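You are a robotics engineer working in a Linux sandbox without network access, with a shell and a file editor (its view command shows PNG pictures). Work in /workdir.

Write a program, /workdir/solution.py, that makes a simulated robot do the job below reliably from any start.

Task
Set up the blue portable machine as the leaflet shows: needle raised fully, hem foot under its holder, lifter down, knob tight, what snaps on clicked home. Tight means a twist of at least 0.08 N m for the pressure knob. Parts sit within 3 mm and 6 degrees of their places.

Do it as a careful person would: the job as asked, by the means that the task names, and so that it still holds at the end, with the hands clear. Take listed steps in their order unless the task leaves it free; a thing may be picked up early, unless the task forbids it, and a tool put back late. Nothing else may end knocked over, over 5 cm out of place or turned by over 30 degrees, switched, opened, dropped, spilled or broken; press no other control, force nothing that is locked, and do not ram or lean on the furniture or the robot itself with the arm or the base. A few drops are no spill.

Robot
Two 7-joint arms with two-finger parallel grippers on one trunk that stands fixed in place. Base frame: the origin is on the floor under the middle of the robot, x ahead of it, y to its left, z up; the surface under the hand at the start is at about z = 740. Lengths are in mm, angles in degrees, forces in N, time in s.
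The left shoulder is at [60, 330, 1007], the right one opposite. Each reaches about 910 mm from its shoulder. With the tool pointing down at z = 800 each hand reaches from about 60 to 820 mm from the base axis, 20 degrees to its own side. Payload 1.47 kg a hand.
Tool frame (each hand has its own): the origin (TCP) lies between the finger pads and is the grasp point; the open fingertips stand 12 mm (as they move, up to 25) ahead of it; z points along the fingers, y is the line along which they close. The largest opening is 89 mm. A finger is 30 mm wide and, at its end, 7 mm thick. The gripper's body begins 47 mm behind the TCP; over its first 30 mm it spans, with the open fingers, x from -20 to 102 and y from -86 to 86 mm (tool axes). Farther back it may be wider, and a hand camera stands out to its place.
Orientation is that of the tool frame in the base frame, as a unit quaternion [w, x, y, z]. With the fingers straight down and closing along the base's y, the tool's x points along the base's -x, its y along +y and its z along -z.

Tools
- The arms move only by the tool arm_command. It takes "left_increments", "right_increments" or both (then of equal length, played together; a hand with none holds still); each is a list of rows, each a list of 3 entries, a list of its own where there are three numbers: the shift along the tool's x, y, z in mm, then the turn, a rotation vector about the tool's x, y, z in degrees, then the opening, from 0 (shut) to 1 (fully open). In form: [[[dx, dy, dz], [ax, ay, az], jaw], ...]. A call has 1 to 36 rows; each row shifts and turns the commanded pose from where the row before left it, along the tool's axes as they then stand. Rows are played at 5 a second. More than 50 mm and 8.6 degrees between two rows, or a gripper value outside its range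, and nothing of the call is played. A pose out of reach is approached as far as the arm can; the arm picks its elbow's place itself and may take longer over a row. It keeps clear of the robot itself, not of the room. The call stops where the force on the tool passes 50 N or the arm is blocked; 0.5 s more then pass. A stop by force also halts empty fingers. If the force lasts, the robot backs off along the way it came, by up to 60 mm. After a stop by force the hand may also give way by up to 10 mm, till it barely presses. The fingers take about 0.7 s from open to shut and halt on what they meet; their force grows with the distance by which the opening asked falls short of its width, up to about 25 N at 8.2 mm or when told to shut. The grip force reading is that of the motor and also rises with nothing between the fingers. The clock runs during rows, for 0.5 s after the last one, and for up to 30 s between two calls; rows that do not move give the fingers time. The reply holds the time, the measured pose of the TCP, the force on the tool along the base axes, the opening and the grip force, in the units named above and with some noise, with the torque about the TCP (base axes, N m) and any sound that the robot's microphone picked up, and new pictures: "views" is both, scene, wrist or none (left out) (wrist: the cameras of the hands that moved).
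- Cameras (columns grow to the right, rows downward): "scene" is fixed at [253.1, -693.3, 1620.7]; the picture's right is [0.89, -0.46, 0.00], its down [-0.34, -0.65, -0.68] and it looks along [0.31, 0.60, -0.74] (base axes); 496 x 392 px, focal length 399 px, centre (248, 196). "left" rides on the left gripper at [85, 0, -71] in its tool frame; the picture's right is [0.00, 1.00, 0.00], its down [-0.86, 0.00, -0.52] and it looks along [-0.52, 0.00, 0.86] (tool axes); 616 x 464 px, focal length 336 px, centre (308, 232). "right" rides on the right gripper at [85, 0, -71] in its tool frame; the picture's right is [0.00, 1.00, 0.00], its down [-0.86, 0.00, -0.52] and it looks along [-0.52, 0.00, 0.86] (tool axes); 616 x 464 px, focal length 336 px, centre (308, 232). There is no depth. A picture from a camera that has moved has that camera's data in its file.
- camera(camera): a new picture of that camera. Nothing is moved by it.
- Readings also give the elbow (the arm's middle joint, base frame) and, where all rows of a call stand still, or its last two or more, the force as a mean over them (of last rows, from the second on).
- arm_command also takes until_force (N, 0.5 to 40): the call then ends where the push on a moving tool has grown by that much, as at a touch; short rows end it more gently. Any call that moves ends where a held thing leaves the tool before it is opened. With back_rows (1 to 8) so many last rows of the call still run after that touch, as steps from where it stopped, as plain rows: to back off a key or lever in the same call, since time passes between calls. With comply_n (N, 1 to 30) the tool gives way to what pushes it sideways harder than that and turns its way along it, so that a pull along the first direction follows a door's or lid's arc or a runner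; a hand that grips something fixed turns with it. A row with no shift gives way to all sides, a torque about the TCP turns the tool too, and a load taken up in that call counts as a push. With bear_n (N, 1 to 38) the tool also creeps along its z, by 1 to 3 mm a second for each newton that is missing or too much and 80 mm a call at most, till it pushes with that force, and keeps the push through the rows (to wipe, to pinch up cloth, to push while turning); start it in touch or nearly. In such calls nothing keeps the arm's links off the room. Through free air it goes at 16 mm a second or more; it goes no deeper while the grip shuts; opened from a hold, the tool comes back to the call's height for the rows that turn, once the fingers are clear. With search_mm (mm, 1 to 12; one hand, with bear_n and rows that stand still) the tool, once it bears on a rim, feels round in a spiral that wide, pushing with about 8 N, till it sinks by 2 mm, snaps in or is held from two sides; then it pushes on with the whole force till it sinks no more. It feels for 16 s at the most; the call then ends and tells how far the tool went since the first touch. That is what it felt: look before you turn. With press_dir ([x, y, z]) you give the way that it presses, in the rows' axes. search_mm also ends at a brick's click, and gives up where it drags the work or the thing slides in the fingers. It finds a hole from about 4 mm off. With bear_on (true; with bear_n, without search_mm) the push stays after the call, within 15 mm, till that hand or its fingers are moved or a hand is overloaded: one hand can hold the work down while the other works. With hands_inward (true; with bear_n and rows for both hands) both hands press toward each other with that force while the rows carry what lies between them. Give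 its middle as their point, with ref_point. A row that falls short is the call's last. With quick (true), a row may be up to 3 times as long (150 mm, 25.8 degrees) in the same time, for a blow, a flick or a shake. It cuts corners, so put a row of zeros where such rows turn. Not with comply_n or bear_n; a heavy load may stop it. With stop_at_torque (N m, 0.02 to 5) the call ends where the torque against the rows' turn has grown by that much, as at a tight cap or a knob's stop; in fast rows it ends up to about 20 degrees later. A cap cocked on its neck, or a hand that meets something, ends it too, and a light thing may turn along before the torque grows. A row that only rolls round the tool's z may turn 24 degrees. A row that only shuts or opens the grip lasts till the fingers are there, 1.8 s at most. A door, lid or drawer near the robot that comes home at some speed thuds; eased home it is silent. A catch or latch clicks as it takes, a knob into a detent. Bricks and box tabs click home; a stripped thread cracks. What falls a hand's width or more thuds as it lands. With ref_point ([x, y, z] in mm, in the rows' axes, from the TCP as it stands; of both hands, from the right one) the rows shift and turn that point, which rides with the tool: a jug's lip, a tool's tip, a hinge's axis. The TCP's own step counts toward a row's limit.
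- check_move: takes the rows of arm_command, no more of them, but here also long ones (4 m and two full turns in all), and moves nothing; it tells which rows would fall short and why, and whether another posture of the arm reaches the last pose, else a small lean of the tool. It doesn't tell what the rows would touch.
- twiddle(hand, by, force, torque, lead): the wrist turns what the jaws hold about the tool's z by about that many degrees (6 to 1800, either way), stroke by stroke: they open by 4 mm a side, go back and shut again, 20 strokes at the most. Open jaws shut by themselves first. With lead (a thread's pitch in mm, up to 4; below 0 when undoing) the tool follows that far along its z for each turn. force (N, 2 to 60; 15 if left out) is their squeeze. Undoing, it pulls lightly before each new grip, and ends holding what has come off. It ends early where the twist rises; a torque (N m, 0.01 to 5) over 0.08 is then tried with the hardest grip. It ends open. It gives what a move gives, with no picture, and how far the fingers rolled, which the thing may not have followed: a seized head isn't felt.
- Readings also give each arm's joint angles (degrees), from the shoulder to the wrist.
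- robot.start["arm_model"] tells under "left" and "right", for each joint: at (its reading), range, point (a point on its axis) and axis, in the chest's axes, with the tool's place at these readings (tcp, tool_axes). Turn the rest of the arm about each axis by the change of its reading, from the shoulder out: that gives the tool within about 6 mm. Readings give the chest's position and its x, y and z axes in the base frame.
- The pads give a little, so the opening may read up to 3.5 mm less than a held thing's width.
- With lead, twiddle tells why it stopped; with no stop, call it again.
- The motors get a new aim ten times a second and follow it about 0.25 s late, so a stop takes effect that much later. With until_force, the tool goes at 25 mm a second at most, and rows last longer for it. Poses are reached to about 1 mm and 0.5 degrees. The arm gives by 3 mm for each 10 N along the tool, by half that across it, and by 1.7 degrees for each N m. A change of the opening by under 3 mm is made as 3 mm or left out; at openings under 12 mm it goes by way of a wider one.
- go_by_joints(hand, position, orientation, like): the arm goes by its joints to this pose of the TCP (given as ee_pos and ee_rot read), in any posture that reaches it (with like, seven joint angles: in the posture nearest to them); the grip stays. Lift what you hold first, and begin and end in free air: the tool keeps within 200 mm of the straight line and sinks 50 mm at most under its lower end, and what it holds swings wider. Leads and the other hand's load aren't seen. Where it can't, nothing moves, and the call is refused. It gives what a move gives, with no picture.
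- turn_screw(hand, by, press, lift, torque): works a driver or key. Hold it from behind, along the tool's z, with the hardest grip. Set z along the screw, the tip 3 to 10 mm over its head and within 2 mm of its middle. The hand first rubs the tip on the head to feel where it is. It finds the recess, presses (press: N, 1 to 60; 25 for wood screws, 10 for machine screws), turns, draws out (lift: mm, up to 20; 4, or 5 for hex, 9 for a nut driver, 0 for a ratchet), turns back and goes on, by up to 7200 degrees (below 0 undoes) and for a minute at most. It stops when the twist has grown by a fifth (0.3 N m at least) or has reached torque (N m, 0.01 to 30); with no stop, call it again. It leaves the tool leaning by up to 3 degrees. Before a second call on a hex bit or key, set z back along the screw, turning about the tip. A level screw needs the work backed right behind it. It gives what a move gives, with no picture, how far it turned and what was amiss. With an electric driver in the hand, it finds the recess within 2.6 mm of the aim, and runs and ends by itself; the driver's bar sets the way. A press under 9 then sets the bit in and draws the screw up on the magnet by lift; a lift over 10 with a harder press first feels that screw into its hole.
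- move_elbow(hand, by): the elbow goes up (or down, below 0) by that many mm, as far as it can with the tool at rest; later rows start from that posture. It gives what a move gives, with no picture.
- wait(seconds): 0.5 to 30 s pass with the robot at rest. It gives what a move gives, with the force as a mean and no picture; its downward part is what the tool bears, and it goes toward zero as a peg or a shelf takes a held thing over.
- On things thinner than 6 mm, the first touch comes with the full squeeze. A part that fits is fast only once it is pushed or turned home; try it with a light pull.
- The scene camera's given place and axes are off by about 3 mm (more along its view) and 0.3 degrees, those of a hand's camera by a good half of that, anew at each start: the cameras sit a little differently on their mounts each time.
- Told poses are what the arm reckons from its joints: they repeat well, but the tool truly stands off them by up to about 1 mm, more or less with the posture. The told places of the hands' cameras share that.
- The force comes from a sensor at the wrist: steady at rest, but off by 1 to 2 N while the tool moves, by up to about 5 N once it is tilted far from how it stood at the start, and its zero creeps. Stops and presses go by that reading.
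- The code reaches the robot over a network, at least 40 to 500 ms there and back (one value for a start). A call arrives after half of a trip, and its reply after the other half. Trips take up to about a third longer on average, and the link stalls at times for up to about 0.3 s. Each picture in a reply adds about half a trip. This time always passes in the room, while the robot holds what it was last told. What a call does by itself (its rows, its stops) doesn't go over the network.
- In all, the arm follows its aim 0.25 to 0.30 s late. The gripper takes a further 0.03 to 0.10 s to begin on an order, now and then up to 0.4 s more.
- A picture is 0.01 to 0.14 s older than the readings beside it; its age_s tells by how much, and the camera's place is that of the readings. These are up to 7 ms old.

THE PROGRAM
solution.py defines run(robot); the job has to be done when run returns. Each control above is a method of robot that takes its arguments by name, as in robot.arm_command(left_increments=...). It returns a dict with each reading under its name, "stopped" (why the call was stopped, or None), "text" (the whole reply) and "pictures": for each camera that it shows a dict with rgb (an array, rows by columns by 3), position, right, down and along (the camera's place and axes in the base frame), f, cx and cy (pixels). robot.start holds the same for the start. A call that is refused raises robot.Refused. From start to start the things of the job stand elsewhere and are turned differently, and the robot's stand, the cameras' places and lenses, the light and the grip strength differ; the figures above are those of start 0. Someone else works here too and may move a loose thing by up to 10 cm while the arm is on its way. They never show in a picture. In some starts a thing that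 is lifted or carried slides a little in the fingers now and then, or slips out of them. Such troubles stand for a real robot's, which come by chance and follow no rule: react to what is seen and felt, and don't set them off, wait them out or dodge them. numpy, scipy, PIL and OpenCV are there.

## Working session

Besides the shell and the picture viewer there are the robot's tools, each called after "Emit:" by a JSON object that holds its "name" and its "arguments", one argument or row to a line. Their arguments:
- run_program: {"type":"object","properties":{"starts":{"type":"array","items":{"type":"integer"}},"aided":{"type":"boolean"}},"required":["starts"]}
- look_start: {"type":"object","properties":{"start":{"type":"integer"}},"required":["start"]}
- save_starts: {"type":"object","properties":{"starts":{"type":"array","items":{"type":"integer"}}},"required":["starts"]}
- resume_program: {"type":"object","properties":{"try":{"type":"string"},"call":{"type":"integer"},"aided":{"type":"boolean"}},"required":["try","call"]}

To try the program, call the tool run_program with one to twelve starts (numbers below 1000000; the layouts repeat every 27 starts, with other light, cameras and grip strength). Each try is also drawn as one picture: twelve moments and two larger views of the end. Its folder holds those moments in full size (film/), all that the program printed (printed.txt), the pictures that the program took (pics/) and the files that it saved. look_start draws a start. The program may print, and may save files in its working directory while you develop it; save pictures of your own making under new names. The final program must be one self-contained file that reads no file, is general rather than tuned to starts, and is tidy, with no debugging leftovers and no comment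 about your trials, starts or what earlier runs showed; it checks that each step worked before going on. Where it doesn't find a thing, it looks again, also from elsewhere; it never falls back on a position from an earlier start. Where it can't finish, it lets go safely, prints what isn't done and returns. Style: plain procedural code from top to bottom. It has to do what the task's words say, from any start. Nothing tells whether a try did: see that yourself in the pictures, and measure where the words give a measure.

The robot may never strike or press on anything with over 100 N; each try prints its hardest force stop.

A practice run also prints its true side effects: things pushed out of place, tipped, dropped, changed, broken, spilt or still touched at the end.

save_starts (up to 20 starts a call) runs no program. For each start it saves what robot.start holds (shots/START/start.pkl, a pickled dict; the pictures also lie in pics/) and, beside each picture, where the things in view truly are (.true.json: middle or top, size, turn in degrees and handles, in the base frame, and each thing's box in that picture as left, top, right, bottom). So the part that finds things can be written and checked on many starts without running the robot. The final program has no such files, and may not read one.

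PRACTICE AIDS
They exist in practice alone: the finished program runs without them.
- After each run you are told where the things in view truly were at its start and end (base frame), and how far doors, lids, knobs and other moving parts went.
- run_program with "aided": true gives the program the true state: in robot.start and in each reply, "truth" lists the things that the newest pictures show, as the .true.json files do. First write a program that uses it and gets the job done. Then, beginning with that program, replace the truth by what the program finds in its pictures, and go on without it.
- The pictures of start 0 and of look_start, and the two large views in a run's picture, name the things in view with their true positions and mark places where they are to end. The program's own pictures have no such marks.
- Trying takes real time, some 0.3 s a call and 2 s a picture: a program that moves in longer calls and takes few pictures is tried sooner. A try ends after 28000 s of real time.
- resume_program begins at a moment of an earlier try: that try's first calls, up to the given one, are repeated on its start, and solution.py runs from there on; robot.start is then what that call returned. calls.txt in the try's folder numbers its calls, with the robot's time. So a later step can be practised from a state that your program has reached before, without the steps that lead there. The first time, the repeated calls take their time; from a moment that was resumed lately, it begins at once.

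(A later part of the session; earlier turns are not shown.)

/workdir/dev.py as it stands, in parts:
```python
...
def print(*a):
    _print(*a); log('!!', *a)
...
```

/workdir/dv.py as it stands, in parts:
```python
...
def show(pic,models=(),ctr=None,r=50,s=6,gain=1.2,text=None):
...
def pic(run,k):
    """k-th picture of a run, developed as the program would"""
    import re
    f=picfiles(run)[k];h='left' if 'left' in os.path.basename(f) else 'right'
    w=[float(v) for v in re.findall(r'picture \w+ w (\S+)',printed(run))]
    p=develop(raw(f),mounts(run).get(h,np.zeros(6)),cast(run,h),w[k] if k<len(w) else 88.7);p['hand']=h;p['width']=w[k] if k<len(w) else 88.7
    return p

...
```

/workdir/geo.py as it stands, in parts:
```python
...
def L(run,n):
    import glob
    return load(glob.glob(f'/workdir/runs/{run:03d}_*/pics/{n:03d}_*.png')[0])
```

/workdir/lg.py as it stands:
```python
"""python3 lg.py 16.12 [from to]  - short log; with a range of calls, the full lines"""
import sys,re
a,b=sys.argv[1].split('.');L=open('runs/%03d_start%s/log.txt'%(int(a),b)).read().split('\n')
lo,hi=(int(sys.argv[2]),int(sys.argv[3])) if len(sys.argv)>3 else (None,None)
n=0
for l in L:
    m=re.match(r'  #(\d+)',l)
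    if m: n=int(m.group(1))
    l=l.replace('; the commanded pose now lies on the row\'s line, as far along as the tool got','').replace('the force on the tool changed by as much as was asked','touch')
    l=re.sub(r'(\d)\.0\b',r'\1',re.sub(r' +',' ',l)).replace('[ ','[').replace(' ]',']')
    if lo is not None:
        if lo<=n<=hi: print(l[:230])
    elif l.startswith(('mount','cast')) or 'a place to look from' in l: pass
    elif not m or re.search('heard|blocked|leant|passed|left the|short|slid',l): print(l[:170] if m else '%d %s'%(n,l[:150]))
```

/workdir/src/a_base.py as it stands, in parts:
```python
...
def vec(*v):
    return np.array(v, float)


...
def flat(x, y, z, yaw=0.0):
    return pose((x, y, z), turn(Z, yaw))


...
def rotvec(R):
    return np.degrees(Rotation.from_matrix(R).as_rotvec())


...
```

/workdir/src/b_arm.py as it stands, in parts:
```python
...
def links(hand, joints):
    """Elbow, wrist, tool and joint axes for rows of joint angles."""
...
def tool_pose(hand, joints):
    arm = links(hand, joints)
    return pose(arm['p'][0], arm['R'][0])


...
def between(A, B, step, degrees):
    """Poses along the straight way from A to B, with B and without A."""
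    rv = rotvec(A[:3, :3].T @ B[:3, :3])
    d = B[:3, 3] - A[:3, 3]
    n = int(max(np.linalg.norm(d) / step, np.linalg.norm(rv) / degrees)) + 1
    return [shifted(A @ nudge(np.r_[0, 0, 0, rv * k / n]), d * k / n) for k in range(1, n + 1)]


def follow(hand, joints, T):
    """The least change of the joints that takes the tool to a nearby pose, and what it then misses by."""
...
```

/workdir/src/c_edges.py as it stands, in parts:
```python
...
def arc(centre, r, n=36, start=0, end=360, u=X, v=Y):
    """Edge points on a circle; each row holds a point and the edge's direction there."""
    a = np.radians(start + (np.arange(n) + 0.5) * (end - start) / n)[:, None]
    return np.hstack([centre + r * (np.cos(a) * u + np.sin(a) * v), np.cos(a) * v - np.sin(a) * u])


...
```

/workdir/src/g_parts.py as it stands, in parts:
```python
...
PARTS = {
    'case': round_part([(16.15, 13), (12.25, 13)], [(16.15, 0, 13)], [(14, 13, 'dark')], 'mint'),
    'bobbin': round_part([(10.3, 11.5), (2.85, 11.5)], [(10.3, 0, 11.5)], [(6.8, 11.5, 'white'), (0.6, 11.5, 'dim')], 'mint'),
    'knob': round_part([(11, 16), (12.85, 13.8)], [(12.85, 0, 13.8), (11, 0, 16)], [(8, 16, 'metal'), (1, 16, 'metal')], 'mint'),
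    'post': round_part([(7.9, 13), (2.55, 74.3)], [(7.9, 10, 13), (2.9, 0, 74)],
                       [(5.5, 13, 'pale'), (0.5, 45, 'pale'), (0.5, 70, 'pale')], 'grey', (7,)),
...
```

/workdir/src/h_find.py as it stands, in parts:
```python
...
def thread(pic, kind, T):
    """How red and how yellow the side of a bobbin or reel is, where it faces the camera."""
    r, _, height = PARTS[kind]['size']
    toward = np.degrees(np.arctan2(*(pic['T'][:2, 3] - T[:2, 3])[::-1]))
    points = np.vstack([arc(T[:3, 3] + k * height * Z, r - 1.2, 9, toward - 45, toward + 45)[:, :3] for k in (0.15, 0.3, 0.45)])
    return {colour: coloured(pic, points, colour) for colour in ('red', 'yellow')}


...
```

```bash
cd /workdir && cat > tmp/legs5.py <<'EOF'
import sys,re,glob
sys.path.insert(0,'/workdir')
from dv import *
from scipy.spatial.transform import Slerp
for f in sorted(glob.glob('runs/022_*/legs.json')):
    out=[]
    for l in open(f):
        d=json.loads(l);hand=d['hand'];a,b=np.array(d['q0']),np.array(d['q1'])
        q=np.linspace(a,b,60);L=links(hand,q);p=L['p'];R=L['R']
        Rs=Slerp([0,1],Rotation.from_matrix(R[[0,-1]]))(np.linspace(0,1,60)).as_matrix()
        ang=np.degrees(Rotation.from_matrix(Rs.transpose(0,2,1)@R).magnitude()).max()
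        u=p[-1]-p[0];s=np.clip((p-p[0])@u/(u@u),0,1);seg=np.linalg.norm(p-p[0]-s[:,None]*u,axis=1).max()
        dq=np.abs(a-b).max()
        if d['held']: out.append((dq,'%s seg %3d len %3d ang %2d dq %3d f%d t%.1f'%('ok ' if d['ok'] else 'REF',seg,np.linalg.norm(u),ang,dq,a[5]*b[5]<0,d.get('t',0))))
    print(f,len(out),sum(json.loads(l)['ok'] for l in open(f)))
    o=[s for k,s in sorted(out)]
    for k in range(0,len(o),3): print(' | '.join(o[k:k+3]))
EOF
python3 tmp/legs5.py; python3 lg.py 22.13 | cut -c1-150 | head -30
```

```text
runs/022_start13/legs.json 29 94
ok  seg   3 len 109 ang  0 dq  20 f0 t1.8 | ok  seg  16 len 187 ang  1 dq  25 f0 t1.8 | ok  seg  12 len 190 ang  0 dq  26 f0 t2.9
ok  seg  45 len 314 ang  2 dq  59 f0 t2.5 | ok  seg  23 len 214 ang  4 dq  64 f0 t3.3 | ok  seg  44 len 352 ang 12 dq  64 f0 t2.5
ok  seg  29 len 146 ang  1 dq  69 f0 t2.5 | ok  seg  26 len 183 ang  5 dq  70 f0 t2.6 | ok  seg  79 len 506 ang  9 dq  77 f0 t2.9
ok  seg  29 len 105 ang  5 dq  78 f0 t2.7 | ok  seg  38 len 278 ang 13 dq  85 f0 t2.9 | ok  seg  53 len 181 ang  8 dq  86 f1 t3.1
ok  seg  31 len 262 ang 17 dq  89 f0 t3.0 | REF seg  61 len 174 ang 22 dq  90 f1 t0.0 | ok  seg  55 len 179 ang 16 dq  98 f0 t4.3
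ok  seg  11 len 198 ang 11 dq  98 f0 t3.2 | REF seg  64 len 208 ang 13 dq 107 f1 t0.0 | ok  seg  13 len 157 ang  2 dq 107 f0 t3.6
ok  seg  97 len 179 ang 25 dq 109 f0 t3.8 | REF seg  97 len 171 ang 25 dq 116 f1 t0.0 | ok  seg  37 len 197 ang 14 dq 119 f0 t3.6
REF seg 147 len 329 ang 26 dq 130 f1 t0.0 | REF seg 130 len 251 ang 31 dq 133 f1 t0.0 | ok  seg  23 len 205 ang 18 dq 143 f0 t4.1
ok  seg  64 len 249 ang 28 dq 143 f0 t4.9 | ok  seg  48 len 236 ang 26 dq 147 f0 t4.2 | ok  seg  33 len 168 ang 28 dq 152 f0 t5.1
ok  seg  33 len 154 ang 31 dq 175 f0 t4.8 | REF seg  77 len 281 ang 29 dq 220 f1 t0.0
runs/022_start4/legs.json 100 42
ok  seg   4 len 160 ang  3 dq  31 f0 t1.7 | ok  seg  24 len 282 ang  1 dq  34 f0 t1.6 | ok  seg  16 len 196 ang  1 dq  38 f0 t1.6
ok  seg   8 len 230 ang  2 dq  40 f0 t2.4 | ok  seg  15 len 257 ang  2 dq  45 f0 t1.8 | ok  seg   5 len 110 ang  2 dq  49 f0 t1.8
ok  seg  45 len 384 ang  3 dq  51 f0 t1.8 | ok  seg  27 len 186 ang  2 dq  51 f1 t2.0 | ok  seg  34 len 137 ang  7 dq  51 f0 t2.0
ok  seg  25 len 259 ang  2 dq  53 f0 t2.0 | ok  seg  39 len 104 ang  3 dq  54 f1 t3.2 | ok  seg  15 len 179 ang  7 dq  56 f0 t1.9
REF seg  30 len 145 ang  9 dq  59 f1 t0.0 | ok  seg  28 len 208 ang  3 dq  62 f1 t2.6 | ok  seg  58 len 333 ang 13 dq  64 f0 t2.6
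REF seg  50 len 168 ang  5 dq  64 f1 t0.0 | ok  seg   2 len 153 ang  3 dq  66 f0 t3.2 | REF seg  47 len 307 ang  5 dq  67 f1 t0.0
ok  seg  46 len 176 ang 14 dq  69 f0 t2.2 | ok  seg  32 len 275 ang  4 dq  69 f0 t3.0 | REF seg  98 len 377 ang 14 dq  70 f1 t0.0
ok  seg  70 len 411 ang 11 dq  71 f0 t3.3 | ok  seg  13 len 227 ang  8 dq  71 f0 t3.4 | ok  seg  76 len 218 ang  9 dq  72 f0 t3.5
ok  seg  66 len 477 ang  6 dq  73 f0 t3.2 | ok  seg  45 len 108 ang 10 dq  76 f0 t2.5 | ok  seg  39 len 285 ang  8 dq  76 f1 t3.2
ok  seg  67 len 370 ang 18 dq  80 f1 t3.3 | ok  seg  27 len 217 ang  3 dq  80 f0 t2.5 | REF seg  23 len 233 ang 15 dq  80 f1 t0.0
REF seg  88 len 393 ang 12 dq  82 f1 t0.0 | REF seg  92 len 254 ang 18 dq  86 f1 t0.0 | REF seg  51 len 311 ang 24 dq  86 f1 t0.0
REF seg  43 len 193 ang 19 dq  86 f1 t0.0 | ok  seg  50 len 201 ang 19 dq  90 f0 t3.4 | ok  seg  16 len 200 ang  5 dq  90 f0 t2.6
ok  seg  29 len 348 ang  8 dq  91 f0 t2.8 | ok  seg  63 len 152 ang 16 dq  92 f0 t2.8 | REF seg 114 len 383 ang 24 dq  94 f1 t0.0
ok  seg  93 len 428 ang 10 dq  94 f0 t2.7 | REF seg  99 len 170 ang  8 dq  94 f1 t0.0 | REF seg 153 len 468 ang 26 dq  94 f1 t0.0
REF seg 170 len 265 ang 28 dq  95 f1 t0.0 | REF seg 125 len  83 ang 20 dq  98 f1 t0.0 | REF seg  77 len 321 ang 16 dq  99 f1 t0.0
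REF seg 125 len 379 ang 23 dq  99 f1 t0.0 | REF seg  69 len 176 ang 18 dq 100 f1 t0.0 | REF seg 164 len 201 ang 34 dq 102 f1 t0.0
ok  seg  18 len 278 ang 15 dq 103 f0 t3.1 | REF seg 124 len 181 ang 27 dq 103 f1 t0.0 | REF seg  82 len 192 ang 24 dq 105 f1 t0.0
REF seg 138 len 251 ang 33 dq 107 f1 t0.0 | REF seg  24 len 107 ang  8 dq 107 f1 t0.0 | REF seg  88 len 278 ang  6 dq 107 f1 t0.0
REF seg  52 len 200 ang  3 dq 107 f1 t0.0 | REF seg 171 len  95 ang 20 dq 107 f0 t0.0 | REF seg 156 len 278 ang 34 dq 109 f1 t0.0
REF seg 142 len 323 ang 12 dq 110 f1 t0.0 | ok  seg  88 len 344 ang  8 dq 111 f1 t3.0 | REF seg 121 len 239 ang 11 dq 112 f1 t0.0
REF seg 136 len  94 ang 30 dq 113 f1 t0.0 | REF seg  66 len 282 ang  5 dq 113 f1 t0.0 | REF seg 105 len 109 ang 19 dq 114 f1 t0.0
ok  seg  27 len 308 ang 11 dq 120 f0 t3.2 | REF seg 193 len 144 ang 26 dq 120 f1 t0.0 | ok  seg  66 len 319 ang 17 dq 122 f0 t3.4
ok  seg 107 len 212 ang 27 dq 123 f0 t4.2 | REF seg  64 len 203 ang 23 dq 123 f1 t0.0 | ok  seg  59 len 159 ang 23 dq 124 f0 t3.7
ok  seg  34 len 325 ang 19 dq 125 f0 t3.8 | REF seg  88 len 294 ang 40 dq 125 f1 t0.0 | REF seg 107 len 125 ang 22 dq 125 f1 t0.0
REF seg  53 len 222 ang 12 dq 129 f1 t0.0 | REF seg 153 len 283 ang 24 dq 130 f0 t0.0 | REF seg 160 len 224 ang 25 dq 130 f1 t0.0
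REF seg 128 len 156 ang 23 dq 131 f1 t0.0 | REF seg 186 len 212 ang 40 dq 132 f1 t0.0 | REF seg  94 len 196 ang 38 dq 135 f1 t0.0
REF seg 157 len 321 ang 29 dq 145 f0 t0.0 | REF seg 187 len 102 ang  5 dq 148 f1 t0.0 | ok  seg  35 len 363 ang 25 dq 155 f0 t4.4
ok  seg  85 len 142 ang 31 dq 155 f0 t4.3 | REF seg  26 len  87 ang  9 dq 157 f1 t0.0 | REF seg  77 len 228 ang 28 dq 159 f1 t0.0
REF seg  94 len 195 ang 23 dq 161 f1 t0.0 | REF seg 149 len 545 ang 25 dq 162 f1 t0.0 | ok  seg  35 len 221 ang 28 dq 168 f0 t4.2
REF seg 136 len 277 ang 24 dq 168 f0 t0.0 | REF seg 124 len 364 ang 41 dq 169 f1 t0.0 | REF seg  82 len 292 ang 15 dq 181 f1 t0.0
REF seg 146 len 399 ang 45 dq 185 f1 t0.0 | REF seg 175 len 240 ang 18 dq 185 f0 t0.0 | REF seg 165 len 421 ang 31 dq 191 f1 t0.0
ok  seg  57 len 318 ang 36 dq 203 f0 t4.9 | ok  seg  41 len 342 ang 40 dq 208 f0 t5.2 | REF seg 119 len 202 ang 59 dq 220 f0 t0.0
REF seg 171 len 252 ang 55 dq 223 f1 t0.0 | REF seg 177 len 129 ang 35 dq 226 f1 t0.0 | REF seg 141 len 128 ang 28 dq 236 f1 t0.0
REF seg 183 len 173 ang 23 dq 241 f1 t0.0
runs/022_start7/legs.json 0 99
11 machine [642.89, 84.3, 740, -0.09]
11 notice 5.6s bobbin(652,286,744|0 0.99 ) extension(472,1,741|17 0.97) bobbin(592,289,745|0 0.96 ) reel(677,-324,746|0 0.83 yellow) cap(601,-274,745|
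15 notice 3.7s bobbin(654,290,743|0 1.00 ) bobbin(594,293,745|0 0.99 ) cover(546,270,743|173 0.87) case(667,359,746|0 0.80) foot(591,364,757|-2 0.75) 
16 begin_at the bobbin case 0.1s ('left', 'cost 36', 'head 2 lean 52', [-1, 28, -2, 148, -1, -47, 2])
19 notice 0.9s bobbin(653,289,743|0 1.00 red) case(667,359,743|0 0.90) knob(704,269,743|0 0.68)
19 locate case [667.5 359.1 744. 0. 0. 0.] 0.90 
22 locate case [667.6 359.1 744. 0. 0. 0.] 0.87 
 #55 t139 l [509.7 93.3 1060.2] F [-0.8 -0.9 0.1] tz -0.03 w 0 heard: thud | stopped (left hand): the held thing left the tool
125 
```

```bash
cd /workdir && cat > tmp/legs6.py <<'EOF'
import sys,re,glob
sys.path.insert(0,'/workdir')
from dv import *
D=[json.loads(l) for f in ['runs/022_start4/legs.json','runs/022_start13/legs.json','runs/020_start13/legs.json'] for l in open(f)]
D=[d for d in D if d['held']]
def feats(d):
    hand=d['hand'];a,b=np.array(d['q0']),np.array(d['q1'])
    q=np.linspace(a,b,60);L=links(hand,q);p=L['p'];R=L['R']
    u=p[-1]-p[0];s=np.clip((p-p[0])@u/(u@u),0,1);seg=np.linalg.norm(p-p[0]-s[:,None]*u,axis=1).max()
    dev=np.linalg.norm(p-np.linspace(p[0],p[-1],60),axis=1).max()
    lean=np.degrees(np.arccos(-R[:,2,2]))
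    return dict(seg=seg,dev=dev,sink=min(p[0,2],p[-1,2])-p[:,2].min(),rise=p[:,2].max()-max(p[0,2],p[-1,2]),zmid=(p[:,2]-np.linspace(p[0,2],p[-1,2],60)).min(),l0=lean[0],l1=lean[-1],lmax=lean.max(),lmin=lean.min(),d6=abs(a[5]-b[5]),d5=abs(a[4]-b[4]),d7=abs(a[6]-b[6]),d4=abs(a[3]-b[3]),d2=abs(a[1]-b[1]),d1=abs(a[0]-b[0]),d3=abs(a[2]-b[2]),norm=np.linalg.norm(a-b),sum=np.abs(a-b).sum(),len=np.linalg.norm(u))
F=[feats(d) for d in D];ok=np.array([d['ok'] for d in D])
print(len(D),ok.sum())
for k in F[0]:
    v=np.array([f[k] for f in F]);best=min((min(np.sum((v<t)!=ok),np.sum((v>=t)!=ok)),t) for t in v)
    print(k,best,'max ok %.0f min ref %.0f'%(v[ok].max(),v[~ok].min()))
for d,f in sorted(zip(D,F),key=lambda x:x[1]['d6']):
    flip=d['q0'][5]*d['q1'][5]<0
    if (flip and (d['ok'] or f['d6']<62)) or (not flip and not d['ok']) or (d['ok'] and f['d6']>55): print('ok ' if d['ok'] else 'REF',np.round(d['q0']).astype(int).tolist(),np.round(d['q1']).astype(int).tolist(),'seg %d sink %d lean %d %d (%d..%d)'%(f['seg'],f['sink'],f['l0'],f['l1'],f['lmin'],f['lmax']), 'off %d'%np.abs(np.array(d.get('q',d['q1']))-d['q1']).max())
EOF
python3 tmp/legs6.py
```

```text
219 150
seg (np.int64(25), np.float64(77.59473344487989)) max ok 107 min ref 23
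dev (np.int64(18), np.float64(94.61164917029085)) max ok 130 min ref 27
sink (np.int64(68), np.float64(131.9496607890942)) max ok 37 min ref 0
rise (np.int64(42), np.float64(12.679595305544808)) max ok 48 min ref 0
zmid (np.int64(67), np.float64(-84.78230902284383)) max ok 0 min ref -134
l0 (np.int64(47), np.float64(55.384915540756175)) max ok 70 min ref 16
l1 (np.int64(57), np.float64(49.98518956627778)) max ok 70 min ref 23
lmax (np.int64(31), np.float64(54.98391710297767)) max ok 76 min ref 31
lmin (np.int64(54), np.float64(36.11618725209095)) max ok 65 min ref 4
d6 (np.int64(25), np.float64(52.04363256487573)) max ok 112 min ref 3
d5 (np.int64(37), np.float64(72.19169344699874)) max ok 142 min ref 9
d7 (np.int64(64), np.float64(209.1)) max ok 208 min ref 0
d4 (np.int64(68), np.float64(0.6844857861042044)) max ok 94 min ref 0
d2 (np.int64(67), np.float64(68.86312762719363)) max ok 68 min ref 0
d1 (np.int64(66), np.float64(86.16603788820052)) max ok 125 min ref 0
d3 (np.int64(67), np.float64(130.18740511044317)) max ok 130 min ref 1
norm (np.int64(48), np.float64(145.62891114075092)) max ok 256 min ref 80
sum (np.int64(43), np.float64(353.8995548140946)) max ok 500 min ref 160
len (np.int64(67), np.float64(364.31111230646087)) max ok 506 min ref 28
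REF [-9, 15, 30, 75, -35, 107, 118] [-53, -10, 87, 86, -17, 110, 118] seg 38 sink 0 lean 30 30 (25..30) off 0
REF [19, 19, 25, 80, -39, 99, 118] [-89, -39, 102, 68, 4, 102, 90] seg 171 sink 0 lean 34 33 (24..34) off 0
REF [-46, -21, 80, 86, -23, 98, 89] [-83, 8, 142, 105, -39, 108, 126] seg 37 sink 10 lean 42 42 (42..42) off 0
REF [4, 13, 11, 130, 44, -33, -30] [-21, -21, -8, 149, -125, -45, 78] seg 136 sink 0 lean 62 43 (43..78) off 0
REF [4, 13, 11, 130, 44, -33, -30] [35, -38, -50, 147, -141, -21, 98] seg 175 sink 0 lean 62 58 (58..76) off 0
REF [17, 31, -19, 99, -70, 37, 110] [-86, -21, 112, 117, -37, 55, 106] seg 153 sink 0 lean 56 49 (45..56) off 0
REF [69, 16, -53, 71, -15, 116, 118] [-87, -31, 87, 72, 19, 135, 154] seg 136 sink 0 lean 31 31 (9..31) off 0
REF [41, -34, -7, 108, -9, 89, 18] [80, -30, -3, 124, -70, 112, 102] seg 40 sink 35 lean 16 71 (15..71) off 0
REF [-60, -6, 93, 130, -120, 20, 138] [88, -13, -65, 140, -47, -16, 26] seg 26 sink 0 lean 63 61 (54..63) off 0
REF [-10, 22, 37, 102, -120, -24, 91] [56, 27, -46, 100, 61, 15, -46] seg 82 sink 5 lean 57 50 (49..63) off 0
ok  [-10, 22, 37, 102, -120, -24, 91] [-60, -11, 91, 129, -121, 16, 142] seg 39 sink 0 lean 57 63 (57..63) off 4
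REF [-10, 22, 37, 102, -120, -24, 91] [16, -25, -7, 153, -21, 21, 26] seg 77 sink 0 lean 57 32 (32..57) off 0
REF [-42, 13, 28, 137, -15, -28, 2] [49, 25, -3, 88, 131, -78, -70] seg 157 sink 0 lean 60 49 (49..83) off 0
ok  [2, -4, 16, 137, 26, 18, -36] [2, 13, 13, 131, 43, -34, -30] seg 27 sink 0 lean 31 63 (31..63) off 2
REF [-60, -6, 93, 130, -120, 20, 138] [26, -21, 37, 139, 122, -32, -86] seg 183 sink 8 lean 63 55 (48..70) off 0
REF [-10, 22, 37, 102, -120, -24, 91] [8, -28, 20, 149, 41, 28, -46] seg 94 sink 0 lean 57 36 (36..62) off 0
REF [-10, 22, 37, 102, -120, -24, 91] [-18, 24, 5, 100, 42, 28, -66] seg 149 sink 0 lean 57 39 (37..64) off 0
REF [4, 13, 11, 130, 44, -33, -30] [8, 27, 6, 101, 116, 20, -130] seg 69 sink 34 lean 62 63 (45..63) off 0
REF [-10, 22, 37, 102, -120, -24, 91] [36, 6, -30, 104, -38, 30, 54] seg 88 sink 0 lean 57 50 (50..63) off 0
REF [48, 14, -12, 122, 110, -39, -66] [-27, 5, 29, 126, -16, 16, 18] seg 107 sink 0 lean 48 33 (33..56) off 0
ok  [27, 17, -14, 73, -18, 79, 62] [-14, -40, 33, 142, 0, 23, 26] seg 46 sink 0 lean 25 53 (24..53) off 0
ok  [-56, -10, 81, 114, -41, 45, 78] [42, 30, 12, 67, -35, 102, 122] seg 55 sink 0 lean 48 34 (27..48) off 0
REF [9, -8, 3, 147, -58, -36, 38] [31, -19, 6, 153, -66, 24, 94] seg 30 sink 0 lean 65 41 (41..65) off 0
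REF [-10, 22, 37, 102, -120, -24, 91] [-26, -31, 14, 154, 71, 35, -90] seg 165 sink 1 lean 57 47 (36..62) off 0
ok  [36, -36, 2, 151, 118, -33, -98] [79, -13, -60, 139, 82, 28, -118] seg 28 sink 0 lean 55 56 (55..56) off 3
REF [76, -11, -57, 140, 83, 29, -118] [37, 28, 18, 72, -64, 91, 102] seg 119 sink 0 lean 56 55 (4..56) off 0
ok  [-10, 29, 29, 72, -51, 92, 105] [43, 17, -48, 117, -18, 23, 50] seg 45 sink 6 lean 38 35 (32..38) off 1
ok  [21, 31, 24, 60, -34, 100, 110] [23, -25, 6, 151, -20, 30, 42] seg 16 sink 0 lean 23 28 (23..28) off 1
ok  [15, 11, -10, 116, -45, 30, 74] [-10, 20, 44, 80, -59, 100, 106] seg 26 sink 0 lean 37 47 (37..47) off 3
ok  [6, 28, 11, 85, 46, 43, -78] [-41, 13, 29, 137, -14, -28, 2] seg 67 sink 7 lean 48 60 (40..60) off 0
ok  [-42, 13, 28, 137, -15, -28, 2] [-5, -2, 19, 110, 14, 49, -30] seg 39 sink 0 lean 60 25 (25..60) off 8
ok  [19, 19, 25, 80, -39, 99, 118] [-10, -4, 27, 137, 29, 18, -38] seg 85 sink 0 lean 34 31 (5..34) off 11
ok  [0, 14, -2, 137, 0, -23, 1] [-7, 18, -2, 80, 17, 64, -42] seg 53 sink 0 lean 51 23 (23..51) off 1
ok  [-6, 17, 1, 92, 6, 45, -15] [26, 18, -5, 159, -5, -67, 2] seg 88 sink 7 lean 26 69 (26..69) off 0
```

```bash
cd /workdir && cat > tmp/legs7.py <<'EOF'
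import sys,re,glob
sys.path.insert(0,'/workdir')
from dv import *
D=[json.loads(l) for f in ['runs/022_start4/legs.json','runs/022_start13/legs.json','runs/020_start13/legs.json'] for l in open(f)]
D=[d for d in D if d['held']]
def feats(d):
    hand=d['hand'];a,b=np.array(d['q0']),np.array(d['q1'])
    A,B=tool_pose(hand,a),tool_pose(hand,b)
    q=a[None];way=between(A,B,8,2);ms=0
    for T in way:
        q,m=follow(hand,q,T);ms=max(ms,m[0])
    q1,_=follow(hand,a[None],B)
    for _ in range(10): q1,_=follow(hand,q1,B)
    js=np.linspace(a,b,len(way)+1)[1:]
    corr=np.array([np.abs(follow(hand,follow(hand,j[None],T)[0],T)[0][0]-j).max() for j,T in zip(js,way)])
    qq=np.array([follow(hand,follow(hand,j[None],T)[0],T)[0][0] for j,T in zip(js,way)])
    L=links(hand,np.linspace(a,b,50))
    o=dict(track=np.abs(q[0]-b).max(),direct=np.abs(q1[0]-b).max(),corr=corr.max(),jump=np.abs(np.diff(qq,axis=0)).max())
    for k in ('wrist','elbow'):
        p=L[k];o[k+'dev']=np.linalg.norm(p-np.linspace(p[0],p[-1],50),axis=1).max();o[k+'sink']=min(p[0,2],p[-1,2])-p[:,2].min()
    for r in (100,200,300):
        p=L['p']+r*L['R'][:,:,2];o['dev%d'%r]=np.linalg.norm(p-np.linspace(p[0],p[-1],50),axis=1).max()
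    R=L['R'];o['turn']=np.degrees(Rotation.from_matrix(R[:-1].transpose(0,2,1)@R[1:]).magnitude()).sum()
    o['plen']=np.linalg.norm(np.diff(L['p'],axis=0),axis=1).sum()/np.linalg.norm(L['p'][0]-L['p'][-1])
    return o
F=[feats(d) for d in D];ok=np.array([d['ok'] for d in D])
for k in F[0]:
    v=np.array([f[k] for f in F]);best=min((min(np.sum((v<t)!=ok),np.sum((v>=t)!=ok)),t) for t in v)
    print(k,best,'max ok %.0f min ref %.0f'%(v[ok].max(),v[~ok].min()))
print(np.sort([f['track'] for f,o in zip(F,ok) if o]).round()[-40:]);print(np.sort([f['track'] for f,o in zip(F,ok) if not o]).round()[:40])
print(np.sort([f['corr'] for f,o in zip(F,ok) if o]).round()[-40:]);print(np.sort([f['corr'] for f,o in zip(F,ok) if not o]).round()[:40])
EOF
python3 tmp/legs7.py
```

```text
track (np.int64(26), np.float64(115.87812702098782)) max ok 186 min ref 27
direct (np.int64(35), np.float64(109.98764861597508)) max ok 186 min ref 6
corr (np.int64(18), np.float64(40.18105941550014)) max ok 89 min ref 12
jump (np.int64(10), np.float64(14.4720223368127)) max ok 102 min ref 3
wristdev (np.int64(66), np.float64(148.9922757781172)) max ok 146 min ref 4
wristsink (np.int64(69), np.float64(0.0)) max ok 39 min ref 0
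elbowdev (np.int64(67), np.float64(97.79418062000707)) max ok 113 min ref 0
elbowsink (np.int64(67), np.float64(0.0019153897180785862)) max ok 4 min ref 0
dev100 (np.int64(17), np.float64(114.903557240321)) max ok 173 min ref 33
dev200 (np.int64(19), np.float64(140.599681860484)) max ok 217 min ref 31
dev300 (np.int64(19), np.float64(163.03855107942329)) max ok 261 min ref 33
turn (np.int64(52), np.float64(70.27945187158662)) max ok 158 min ref 19
plen (np.int64(24), np.float64(1.2459603478549512)) max ok 3 min ref 1
[ 61.  65.  65.  66.  66.  67.  69.  70.  70.  70.  72.  75.  76.  77.  78.  81.  82.  82.  82.  84.  84.  84.  87.  90.  92. 100. 106. 107. 107. 115. 115.
 135. 136. 141. 160. 174. 179. 179. 180. 186.]
[ 27.  37.  41.  42.  48.  55.  58.  62.  62.  68.  74.  85.  86.  87. 101. 105. 113. 116. 119. 122. 124. 126. 126. 128. 130. 135. 136. 144. 147. 151. 151.
 151. 152. 155. 155. 165. 165. 167. 168. 170.]
[16. 18. 18. 19. 19. 20. 20. 20. 21. 22. 22. 22. 22. 22. 22. 23. 25. 25. 25. 27. 27. 27. 28. 31. 33. 33. 35. 36. 38. 38. 39. 40. 42. 42. 44. 46. 48. 55. 77.
 89.]
[12. 19. 23. 29. 32. 33. 34. 35. 36. 39. 40. 40. 42. 44. 45. 46. 47. 47. 49. 51. 52. 52. 54. 55. 55. 57. 58. 59. 59. 59. 59. 60. 61. 63. 66. 67. 67. 68. 70.
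 73.]
```

```bash
cd /workdir && cat > tmp/legs8.py <<'EOF'
import sys,re,glob
sys.path.insert(0,'/workdir')
from dv import *
for l in open('runs/022_start13/legs.json'):
    d=json.loads(l)
    if d.get('stopped'):
        a,b,c=[np.array(d[k]) for k in ('q0','q1','q')];print(a,b,c,(c-a)/(b-a),sep='\n')
        L=links('left',np.array([a,b,c]));print(L['p'],(L['p'][2]-L['p'][0])/(L['p'][1]-L['p'][0]),d['t'])
for f in ('022_start4','021_start4'):
    D=[json.loads(l) for l in open('runs/%s/legs.json'%f)];D=[d for d in D if d['ok']]
    x=np.array([[np.abs(np.array(d['q'])-d['q0']).max(),np.linalg.norm(tool_pose('left',d['q0'])[:3,3]-tool_pose('left',d['q'])[:3,3]),1] for d in D]);t=np.array([d['t'] for d in D])
    c=np.linalg.lstsq(x,t,rcond=None)[0];print(f,c.round(4).tolist(),np.std(x@c-t))
EOF
python3 tmp/legs8.py
```

```text
[ 59.   11.2 -23.1  81.  -25.2  88.6  90. ]
[  30.85  -19.93    1.21  142.39 -106.81   21.24  118.  ]
[ 30.5 -18.9   2.  140.3 -94.8  26.4 109.5]
[1.01 0.97 1.03 0.97 0.85 0.92 0.7 ]
[[ 539.21   95.21 1139.61]
 [ 493.56   79.8  1048.28]
 [ 509.9    93.04 1059.48]] [0.64 0.14 0.88] 2.8000000000000114
022_start4 [0.0185, 0.0003, 1.27] 0.40644969700850025
021_start4 [0.0186, 0.0002, 0.9491] 0.22890732801032748
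```

```bash
cd /workdir && cat > tmp/legs9.py <<'EOF'
import sys,re,glob
sys.path.insert(0,'/workdir')
from dv import *
from scipy.spatial.transform import Slerp
D=[json.loads(l) for f in ['runs/022_start4/legs.json','runs/022_start13/legs.json','runs/020_start13/legs.json'] for l in open(f)]
for d in D:
    if d.get('stopped'):
        a,b,c=[np.array(d[k]) for k in ('q0','q1','q')]
        R=links('left',np.array([a,b,c]))['R'];print('R a->b',rotvec(R[1]@R[0].T),'a->c',rotvec(R[2]@R[0].T),'c->b',rotvec(R[1]@R[2].T))
        for s in (.8,.85,.9,.95,1): L=links('left',a+s*(b-a));print(s,rotvec(L['R'][0]@R[0].T),L['p'][0])
D=[d for d in D if d['held']]
def proj(hand,js,Rs,w):
    for _ in range(12):
        arm=links(hand,js);miss=np.radians(rotvec(Rs@arm['R'].transpose(0,2,1)))
        J=arm['axes']*w[:,None]
        step=J@np.linalg.solve(J.transpose(0,2,1)@J+1e-4*np.eye(3),miss[...,None])
        js=js+np.clip(np.degrees(step[...,0])*w,-15,15)
    return js
def feats(d):
    hand=d['hand'];a,b=np.array(d['q0']),np.array(d['q1']);n=40
    js=np.linspace(a,b,n);R=links(hand,js)['R']
    Rs=Slerp([0,1],Rotation.from_matrix(R[[0,-1]]))(np.linspace(0,1,n)).as_matrix()
    o={}
    for name,w in (('all',np.ones(7)),('wrist',vec(0,0,0,0,1,1,1))):
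        q=proj(hand,js,Rs,w);o[name+'jump']=np.abs(np.diff(q,axis=0)).max();o[name+'corr']=np.abs(q-js).max()
        p=links(hand,q)['p'];o[name+'dev']=np.linalg.norm(p-np.linspace(p[0],p[-1],n),axis=1).max();o[name+'sink']=min(p[0,2],p[-1,2])-p[:,2].min()
    return o
F=[feats(d) for d in D];ok=np.array([d['ok'] for d in D])
for k in F[0]:
    v=np.array([f[k] for f in F]);best=min((min(np.sum((v<t)!=ok),np.sum((v>=t)!=ok)),t) for t in v)
    print(k,best,'max ok %.0f min ref %.0f'%(v[ok].max(),v[~ok].min()))
k='wristjump'
print(np.sort([f[k] for f,o in zip(F,ok) if o]).round()[-30:]);print(np.sort([f[k] for f,o in zip(F,ok) if not o]).round()[:30])
for d,f in zip(D,F):
    if (f[k]>30)==d['ok']: print(d['ok'],np.round(d['q0']).astype(int).tolist(),np.round(d['q1']).astype(int).tolist(),{a:int(b) for a,b in f.items()})
EOF
python3 tmp/legs9.py
```

```text
R a->b [ 14.07 -35.39 -60.41] a->c [ 15.62 -32.84 -54.2 ] c->b [-0.4  -1.26 -6.68]
0.8 [ 14.17 -37.38 -42.12] [ 559.57  101.29 1110.84]
0.85 [ 14.25 -37.5  -46.62] [ 545.7    94.32 1097.99]
0.9 [ 14.25 -37.22 -51.19] [ 530.01   88.18 1083.24]
0.95 [ 14.19 -36.52 -55.8 ] [ 512.6    83.22 1066.63]
1 [ 14.07 -35.39 -60.41] [ 493.56   79.8  1048.28]
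alljump (np.int64(44), np.float64(2.6902883517895617)) max ok 6 min ref 1
allcorr (np.int64(49), np.float64(12.640599368752252)) max ok 21 min ref 1
alldev (np.int64(35), np.float64(124.9463260247758)) max ok 242 min ref 39
allsink (np.int64(28), np.float64(6.427178864300913)) max ok 28 min ref 0
wristjump (np.int64(17), np.float64(71.83469034934492)) max ok 166 min ref 1
wristcorr (np.int64(17), np.float64(57.06994622101218)) max ok 89 min ref 5
wristdev (np.int64(15), np.float64(102.92849377243611)) max ok 175 min ref 56
wristsink (np.int64(43), np.float64(1.0332550347505958)) max ok 55 min ref 0
[  4.   4.   4.   4.   4.   4.   5.   5.   5.   5.   5.   6.   6.   6.   6.   6.   6.   6.   7.  10.  11.  31.  45.  66.  67.  91. 146. 159. 161. 166.]
[ 1.  2.  3.  3.  3.  4.  7.  8.  9. 19. 37. 58. 72. 81. 83. 84. 86. 86. 87. 87. 88. 88. 89. 89. 90. 90. 90. 90. 90. 91.]
False [-26, 35, 14, 74, -120, -74, 77] [-4, -26, 8, 158, -73, 40, 114] {'alljump': 3, 'allcorr': 2, 'alldev': 151, 'allsink': 0, 'wristjump': 19, 'wristcorr': 13, 'wristdev': 162, 'wristsink': 0}
True [-10, 22, 37, 102, -120, -24, 91] [-60, -11, 91, 129, -121, 16, 142] {'alljump': 1, 'allcorr': 1, 'alldev': 54, 'allsink': 0, 'wristjump': 66, 'wristcorr': 38, 'wristdev': 98, 'wristsink': 0}
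True [23, -37, 16, 146, -30, 51, 74] [-19, -19, 1, 157, 113, 22, -130] {'alljump': 6, 'allcorr': 20, 'alldev': 164, 'allsink': 0, 'wristjump': 44, 'wristcorr': 85, 'wristdev': 124, 'wristsink': 0}
True [6, 28, 11, 85, 46, 43, -78] [-41, 13, 29, 137, -14, -28, 2] {'alljump': 2, 'allcorr': 11, 'alldev': 148, 'allsink': 0, 'wristjump': 90, 'wristcorr': 88, 'wristdev': 102, 'wristsink': 55}
False [-42, 13, 28, 137, -15, -28, 2] [49, 25, -3, 88, 131, -78, -70] {'alljump': 4, 'allcorr': 11, 'alldev': 163, 'allsink': 98, 'wristjump': 6, 'wristcorr': 32, 'wristdev': 124, 'wristsink': 0}
True [-42, 13, 28, 137, -15, -28, 2] [-5, -2, 19, 110, 14, 49, -30] {'alljump': 2, 'allcorr': 5, 'alldev': 86, 'allsink': 0, 'wristjump': 165, 'wristcorr': 86, 'wristdev': 102, 'wristsink': 31}
True [-6, 17, 1, 92, 6, 45, -15] [26, 18, -5, 159, -5, -67, 2] {'alljump': 2, 'allcorr': 6, 'alldev': 131, 'allsink': 6, 'wristjump': 158, 'wristcorr': 87, 'wristdev': 138, 'wristsink': 11}
True [36, -36, 2, 151, 118, -33, -98] [79, -13, -60, 139, 82, 28, -118] {'alljump': 1, 'allcorr': 1, 'alldev': 43, 'allsink': 0, 'wristjump': 67, 'wristcorr': 51, 'wristdev': 55, 'wristsink': 0}
True [76, -11, -57, 140, 83, 29, -118] [13, -34, -15, 154, -41, 56, 90] {'alljump': 6, 'allcorr': 19, 'alldev': 242, 'allsink': 0, 'wristjump': 31, 'wristcorr': 73, 'wristdev': 120, 'wristsink': 0}
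False [17, 31, -19, 99, -70, 37, 110] [-86, -21, 112, 117, -37, 55, 106] {'alljump': 3, 'allcorr': 11, 'alldev': 133, 'allsink': 0, 'wristjump': 3, 'wristcorr': 14, 'wristdev': 163, 'wristsink': 0}
False [19, 19, 25, 80, -39, 99, 118] [-89, -39, 102, 68, 4, 102, 90] {'alljump': 2, 'allcorr': 9, 'alldev': 176, 'allsink': 0, 'wristjump': 2, 'wristcorr': 14, 'wristdev': 239, 'wristsink': 0}
True [2, -4, 16, 137, 26, 18, -36] [2, 13, 13, 131, 43, -34, -30] {'alljump': 1, 'allcorr': 1, 'alldev': 25, 'allsink': 0, 'wristjump': 145, 'wristcorr': 77, 'wristdev': 97, 'wristsink': 34}
False [4, 13, 11, 130, 44, -33, -30] [-21, -21, -8, 149, -125, -45, 78] {'alljump': 4, 'allcorr': 11, 'alldev': 72, 'allsink': 40, 'wristjump': 8, 'wristcorr': 28, 'wristdev': 81, 'wristsink': 0}
False [4, 13, 11, 130, 44, -33, -30] [35, -38, -50, 147, -141, -21, 98] {'alljump': 4, 'allcorr': 6, 'alldev': 62, 'allsink': 1, 'wristjump': 9, 'wristcorr': 23, 'wristdev': 108, 'wristsink': 0}
True [0, 14, -2, 137, 0, -23, 1] [-7, 18, -2, 80, 17, 64, -42] {'alljump': 2, 'allcorr': 5, 'alldev': 87, 'allsink': 0, 'wristjump': 160, 'wristcorr': 84, 'wristdev': 96, 'wristsink': 19}
False [-46, -21, 80, 86, -23, 98, 89] [-83, 8, 142, 105, -39, 108, 126] {'alljump': 1, 'allcorr': 3, 'alldev': 45, 'allsink': 0, 'wristjump': 1, 'wristcorr': 6, 'wristdev': 60, 'wristsink': 4}
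False [41, -34, -7, 108, -9, 89, 18] [80, -30, -3, 124, -70, 112, 102] {'alljump': 2, 'allcorr': 6, 'alldev': 48, 'allsink': 0, 'wristjump': 2, 'wristcorr': 18, 'wristdev': 57, 'wristsink': 0}
False [-9, 15, 30, 75, -35, 107, 118] [-53, -10, 87, 86, -17, 110, 118] {'alljump': 1, 'allcorr': 3, 'alldev': 38, 'allsink': 0, 'wristjump': 1, 'wristcorr': 4, 'wristdev': 56, 'wristsink': 0}
False [69, 16, -53, 71, -15, 116, 118] [-87, -31, 87, 72, 19, 135, 154] {'alljump': 4, 'allcorr': 20, 'alldev': 167, 'allsink': 3, 'wristjump': 3, 'wristcorr': 29, 'wristdev': 247, 'wristsink': 0}
```

```bash
cd /workdir && cat x5.py | cut -c1-200 | grep -v "^STATE" | head -50; tail -40 runs/018_start2/log.txt | cut -c1-170; python3 lg.py 20.13 | cut -c1-220 | head
```

```text
def run(robot):
    resume(robot, right=0)
    h = 'right'
    if S[h]['width'] < 22:
        for f in (1, 1):
            bear(h, -Z, f, rows=4)
        jaws(h, 28)
        for k in range(3): glide(h, shifted(here(h), 5 * Z))
    else:
        c = vec(649.2, -10.9, 0)
        def tw(a, n):
            for k in range(n):
                glide(h, swung(here(h), c, Z, a), rest=2, degrees=4)
                log('   yaw %.1f twist %.2f' % (yaw_of(here(h)), twist_on(h)))
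        tw(-3, 5); tw(6, 6)
        r = robot.camera(camera='right'); log([t for t in r['truth'] if 'knob' in t['name']])
        tw(-6, 8)
    _print('\n' * 2000)
  #1 t192 r [ 651.3  -12.2 1016.3] F [-4.1 -2.4  2. ] tz -0.04 w 25.9  
   yaw -21.1 twist 0.04
  #2 t194 r [ 651.1  -12.3 1016.3] F [-3.8 -1.3  1.3] tz -0.05 w 25.9  
   yaw -24.2 twist 0.06
  #3 t195 r [ 651.1  -12.4 1016.3] F [-4.  -1.6  2. ] tz -0.03 w 25.9  
   yaw -27.5 twist 0.04
  #4 t196 r [ 651.   -12.5 1016.3] F [-3.6 -1.9  2. ] tz -0.05 w 25.9  
   yaw -30.2 twist 0.05
  #5 t198 r [ 650.9  -12.8 1016.3] F [-3.6 -1.3  1.3] tz -0.02 w 25.9  
   yaw -33.4 twist 0.02
  #6 t199 r [ 651.2  -12.6 1016.4] F [-4.1 -1.3  2.1] tz -0.03 w 25.9  
   yaw -27.3 twist 0.04
  #7 t201 r [ 651.2  -12.4 1016.3] F [-3.7 -1.9  2.1] tz 0.01 w 25.9  
   yaw -21.4 twist -0.02
  #8 t202 r [ 651.2  -12.  1016. ] F [-3.6 -1.7  1. ] tz 0.01 w 25.9  
   yaw -15.6 twist -0.01
  #9 t204 r [ 651.1  -11.8 1016. ] F [-2.3 -0.8 -0.1] tz 0.02 w 25.9  
   yaw -9.4 twist -0.02
  #10 t205 r [ 651.4  -11.5 1016. ] F [-2.5 -1.7  0.4] tz -0.02 w 25.9  
   yaw -3.3 twist 0.02
  #11 t206 r [ 651.7  -11.4 1016.2] F [-4.1 -2.   0.9] tz 0.01 w 25.9  
   yaw 2.9 twist -0.01
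[{'name': 'pressure knob', 'centre': [649.0, -11.0, 992.0], 'size': [26.0, 26.0, 16.0], 'yaw': -10.0, 'tilt': 0, 'foot_top_z': [984.0, 1000.0]}]
  #12 t208 r [ 651.6  -11.5 1016.2] F [-2.8 -2.3  0.6] tz -0.04 w 25.9  
   yaw -2.8 twist 0.04
  #13 t210 r [ 651.5  -11.8 1016.2] F [-2.3 -2.   0.1] tz -0.02 w 25.9  
   yaw -9.1 twist 0.03
  #14 t211 r [ 651.6  -11.9 1016.1] F [-3.1 -2.7 -0.1] tz -0.00 w 25.9  
   yaw -14.9 twist 0.01
  #15 t213 r [ 651.5  -12.1 1016.1] F [-3.6 -2.7  0.3] tz -0.03 w 25.6  
   yaw -21.2 twist 0.03
  #16 t214 r [ 651.5  -12.4 1016.1] F [-3.8 -3.   0.6] tz -0.03 w 25.6  
   yaw -26.9 twist 0.03
  #17 t216 r [ 651.2  -12.6 1016.2] F [-3.5 -2.4  1.2] tz -0.03 w 25.6  
   yaw -32.8 twist 0.04
  #18 t217 r [ 651.2  -12.8 1016.2] F [-4.1 -2.9  1.9] tz -0.06 w 25.6  
   yaw -39.1 twist 0.07
  #19 t219 r [ 651.2  -13.  1016.2] F [-4.2 -3.3  2.1] tz -0.07 w 25.6  
   yaw -45.0 twist 0.08
11 machine [643.08, 84.14, 740, -0.06]
11 notice 5.5s bobbin(652,286,744|0 0.99 ) bobbin(593,290,744|0 0.97 ) extension(472,1,741|17 0.97) reel(678,-325,745|0 0.89 yellow) cap(616,-338,745|0 0
15 notice 3.7s bobbin(654,290,743|0 1.00 ) bobbin(594,293,744|0 0.98 ) cover(546,271,744|173 0.86) case(667,359,746|0 0.83) foot(591,364,756|-3 0.76) kno
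16 begin_at the empty bobbin 0.1s ('left', 'cost 11', 'head -3 lean 39', [1, 20, 4, 145, 4, -25, -4])
19 notice 0.9s bobbin(654,289,743|0 1.00 ) bobbin(594,292,743|0 1.00 ) case(667,359,743|0 0.89) knob(704,269,744|0 0.69)
19 locate bobbin [654. 289.6 744. -0. 0. 0.] 1.00 
22 locate bobbin [653.9 289.7 744. -0. 0. 0.] 1.00 
116 
```

```bash
cd /workdir && cat > tmp/th.py <<'EOF'
import sys
sys.path.insert(0,'/workdir')
from dv import *
ims=[]
for run,k in (('20.13',3),('20.13',4),('20.13',5),('22.13',4)):
    p=pic(run,k)
    for xy in ((654,289.6),(594,293)):
        T=flat(*xy,744)
        r,_,h=PARTS['bobbin']['size']
        toward=np.degrees(np.arctan2(*(p['T'][:2,3]-T[:2,3])[::-1]))
        pts=np.vstack([arc(T[:3,3]+kk*h*Z,r-1.2,9,toward-45,toward+45)[:,:3] for kk in (.15,.3,.45)])
        d=p['T'][:3,3]-T[:3,3]
        ims.append(show(p,[pts],r=30,s=4,text='%s %.2f el %d'%(k,thread(p,'bobbin',T)['red'],np.degrees(np.arcsin(d[2]/np.linalg.norm(d))))))
cv2.imwrite('tmp/a.png',np.vstack([np.hstack(ims[0::2]),np.hstack(ims[1::2])]))
EOF
python3 tmp/th.py
```

```text
(no output)
```

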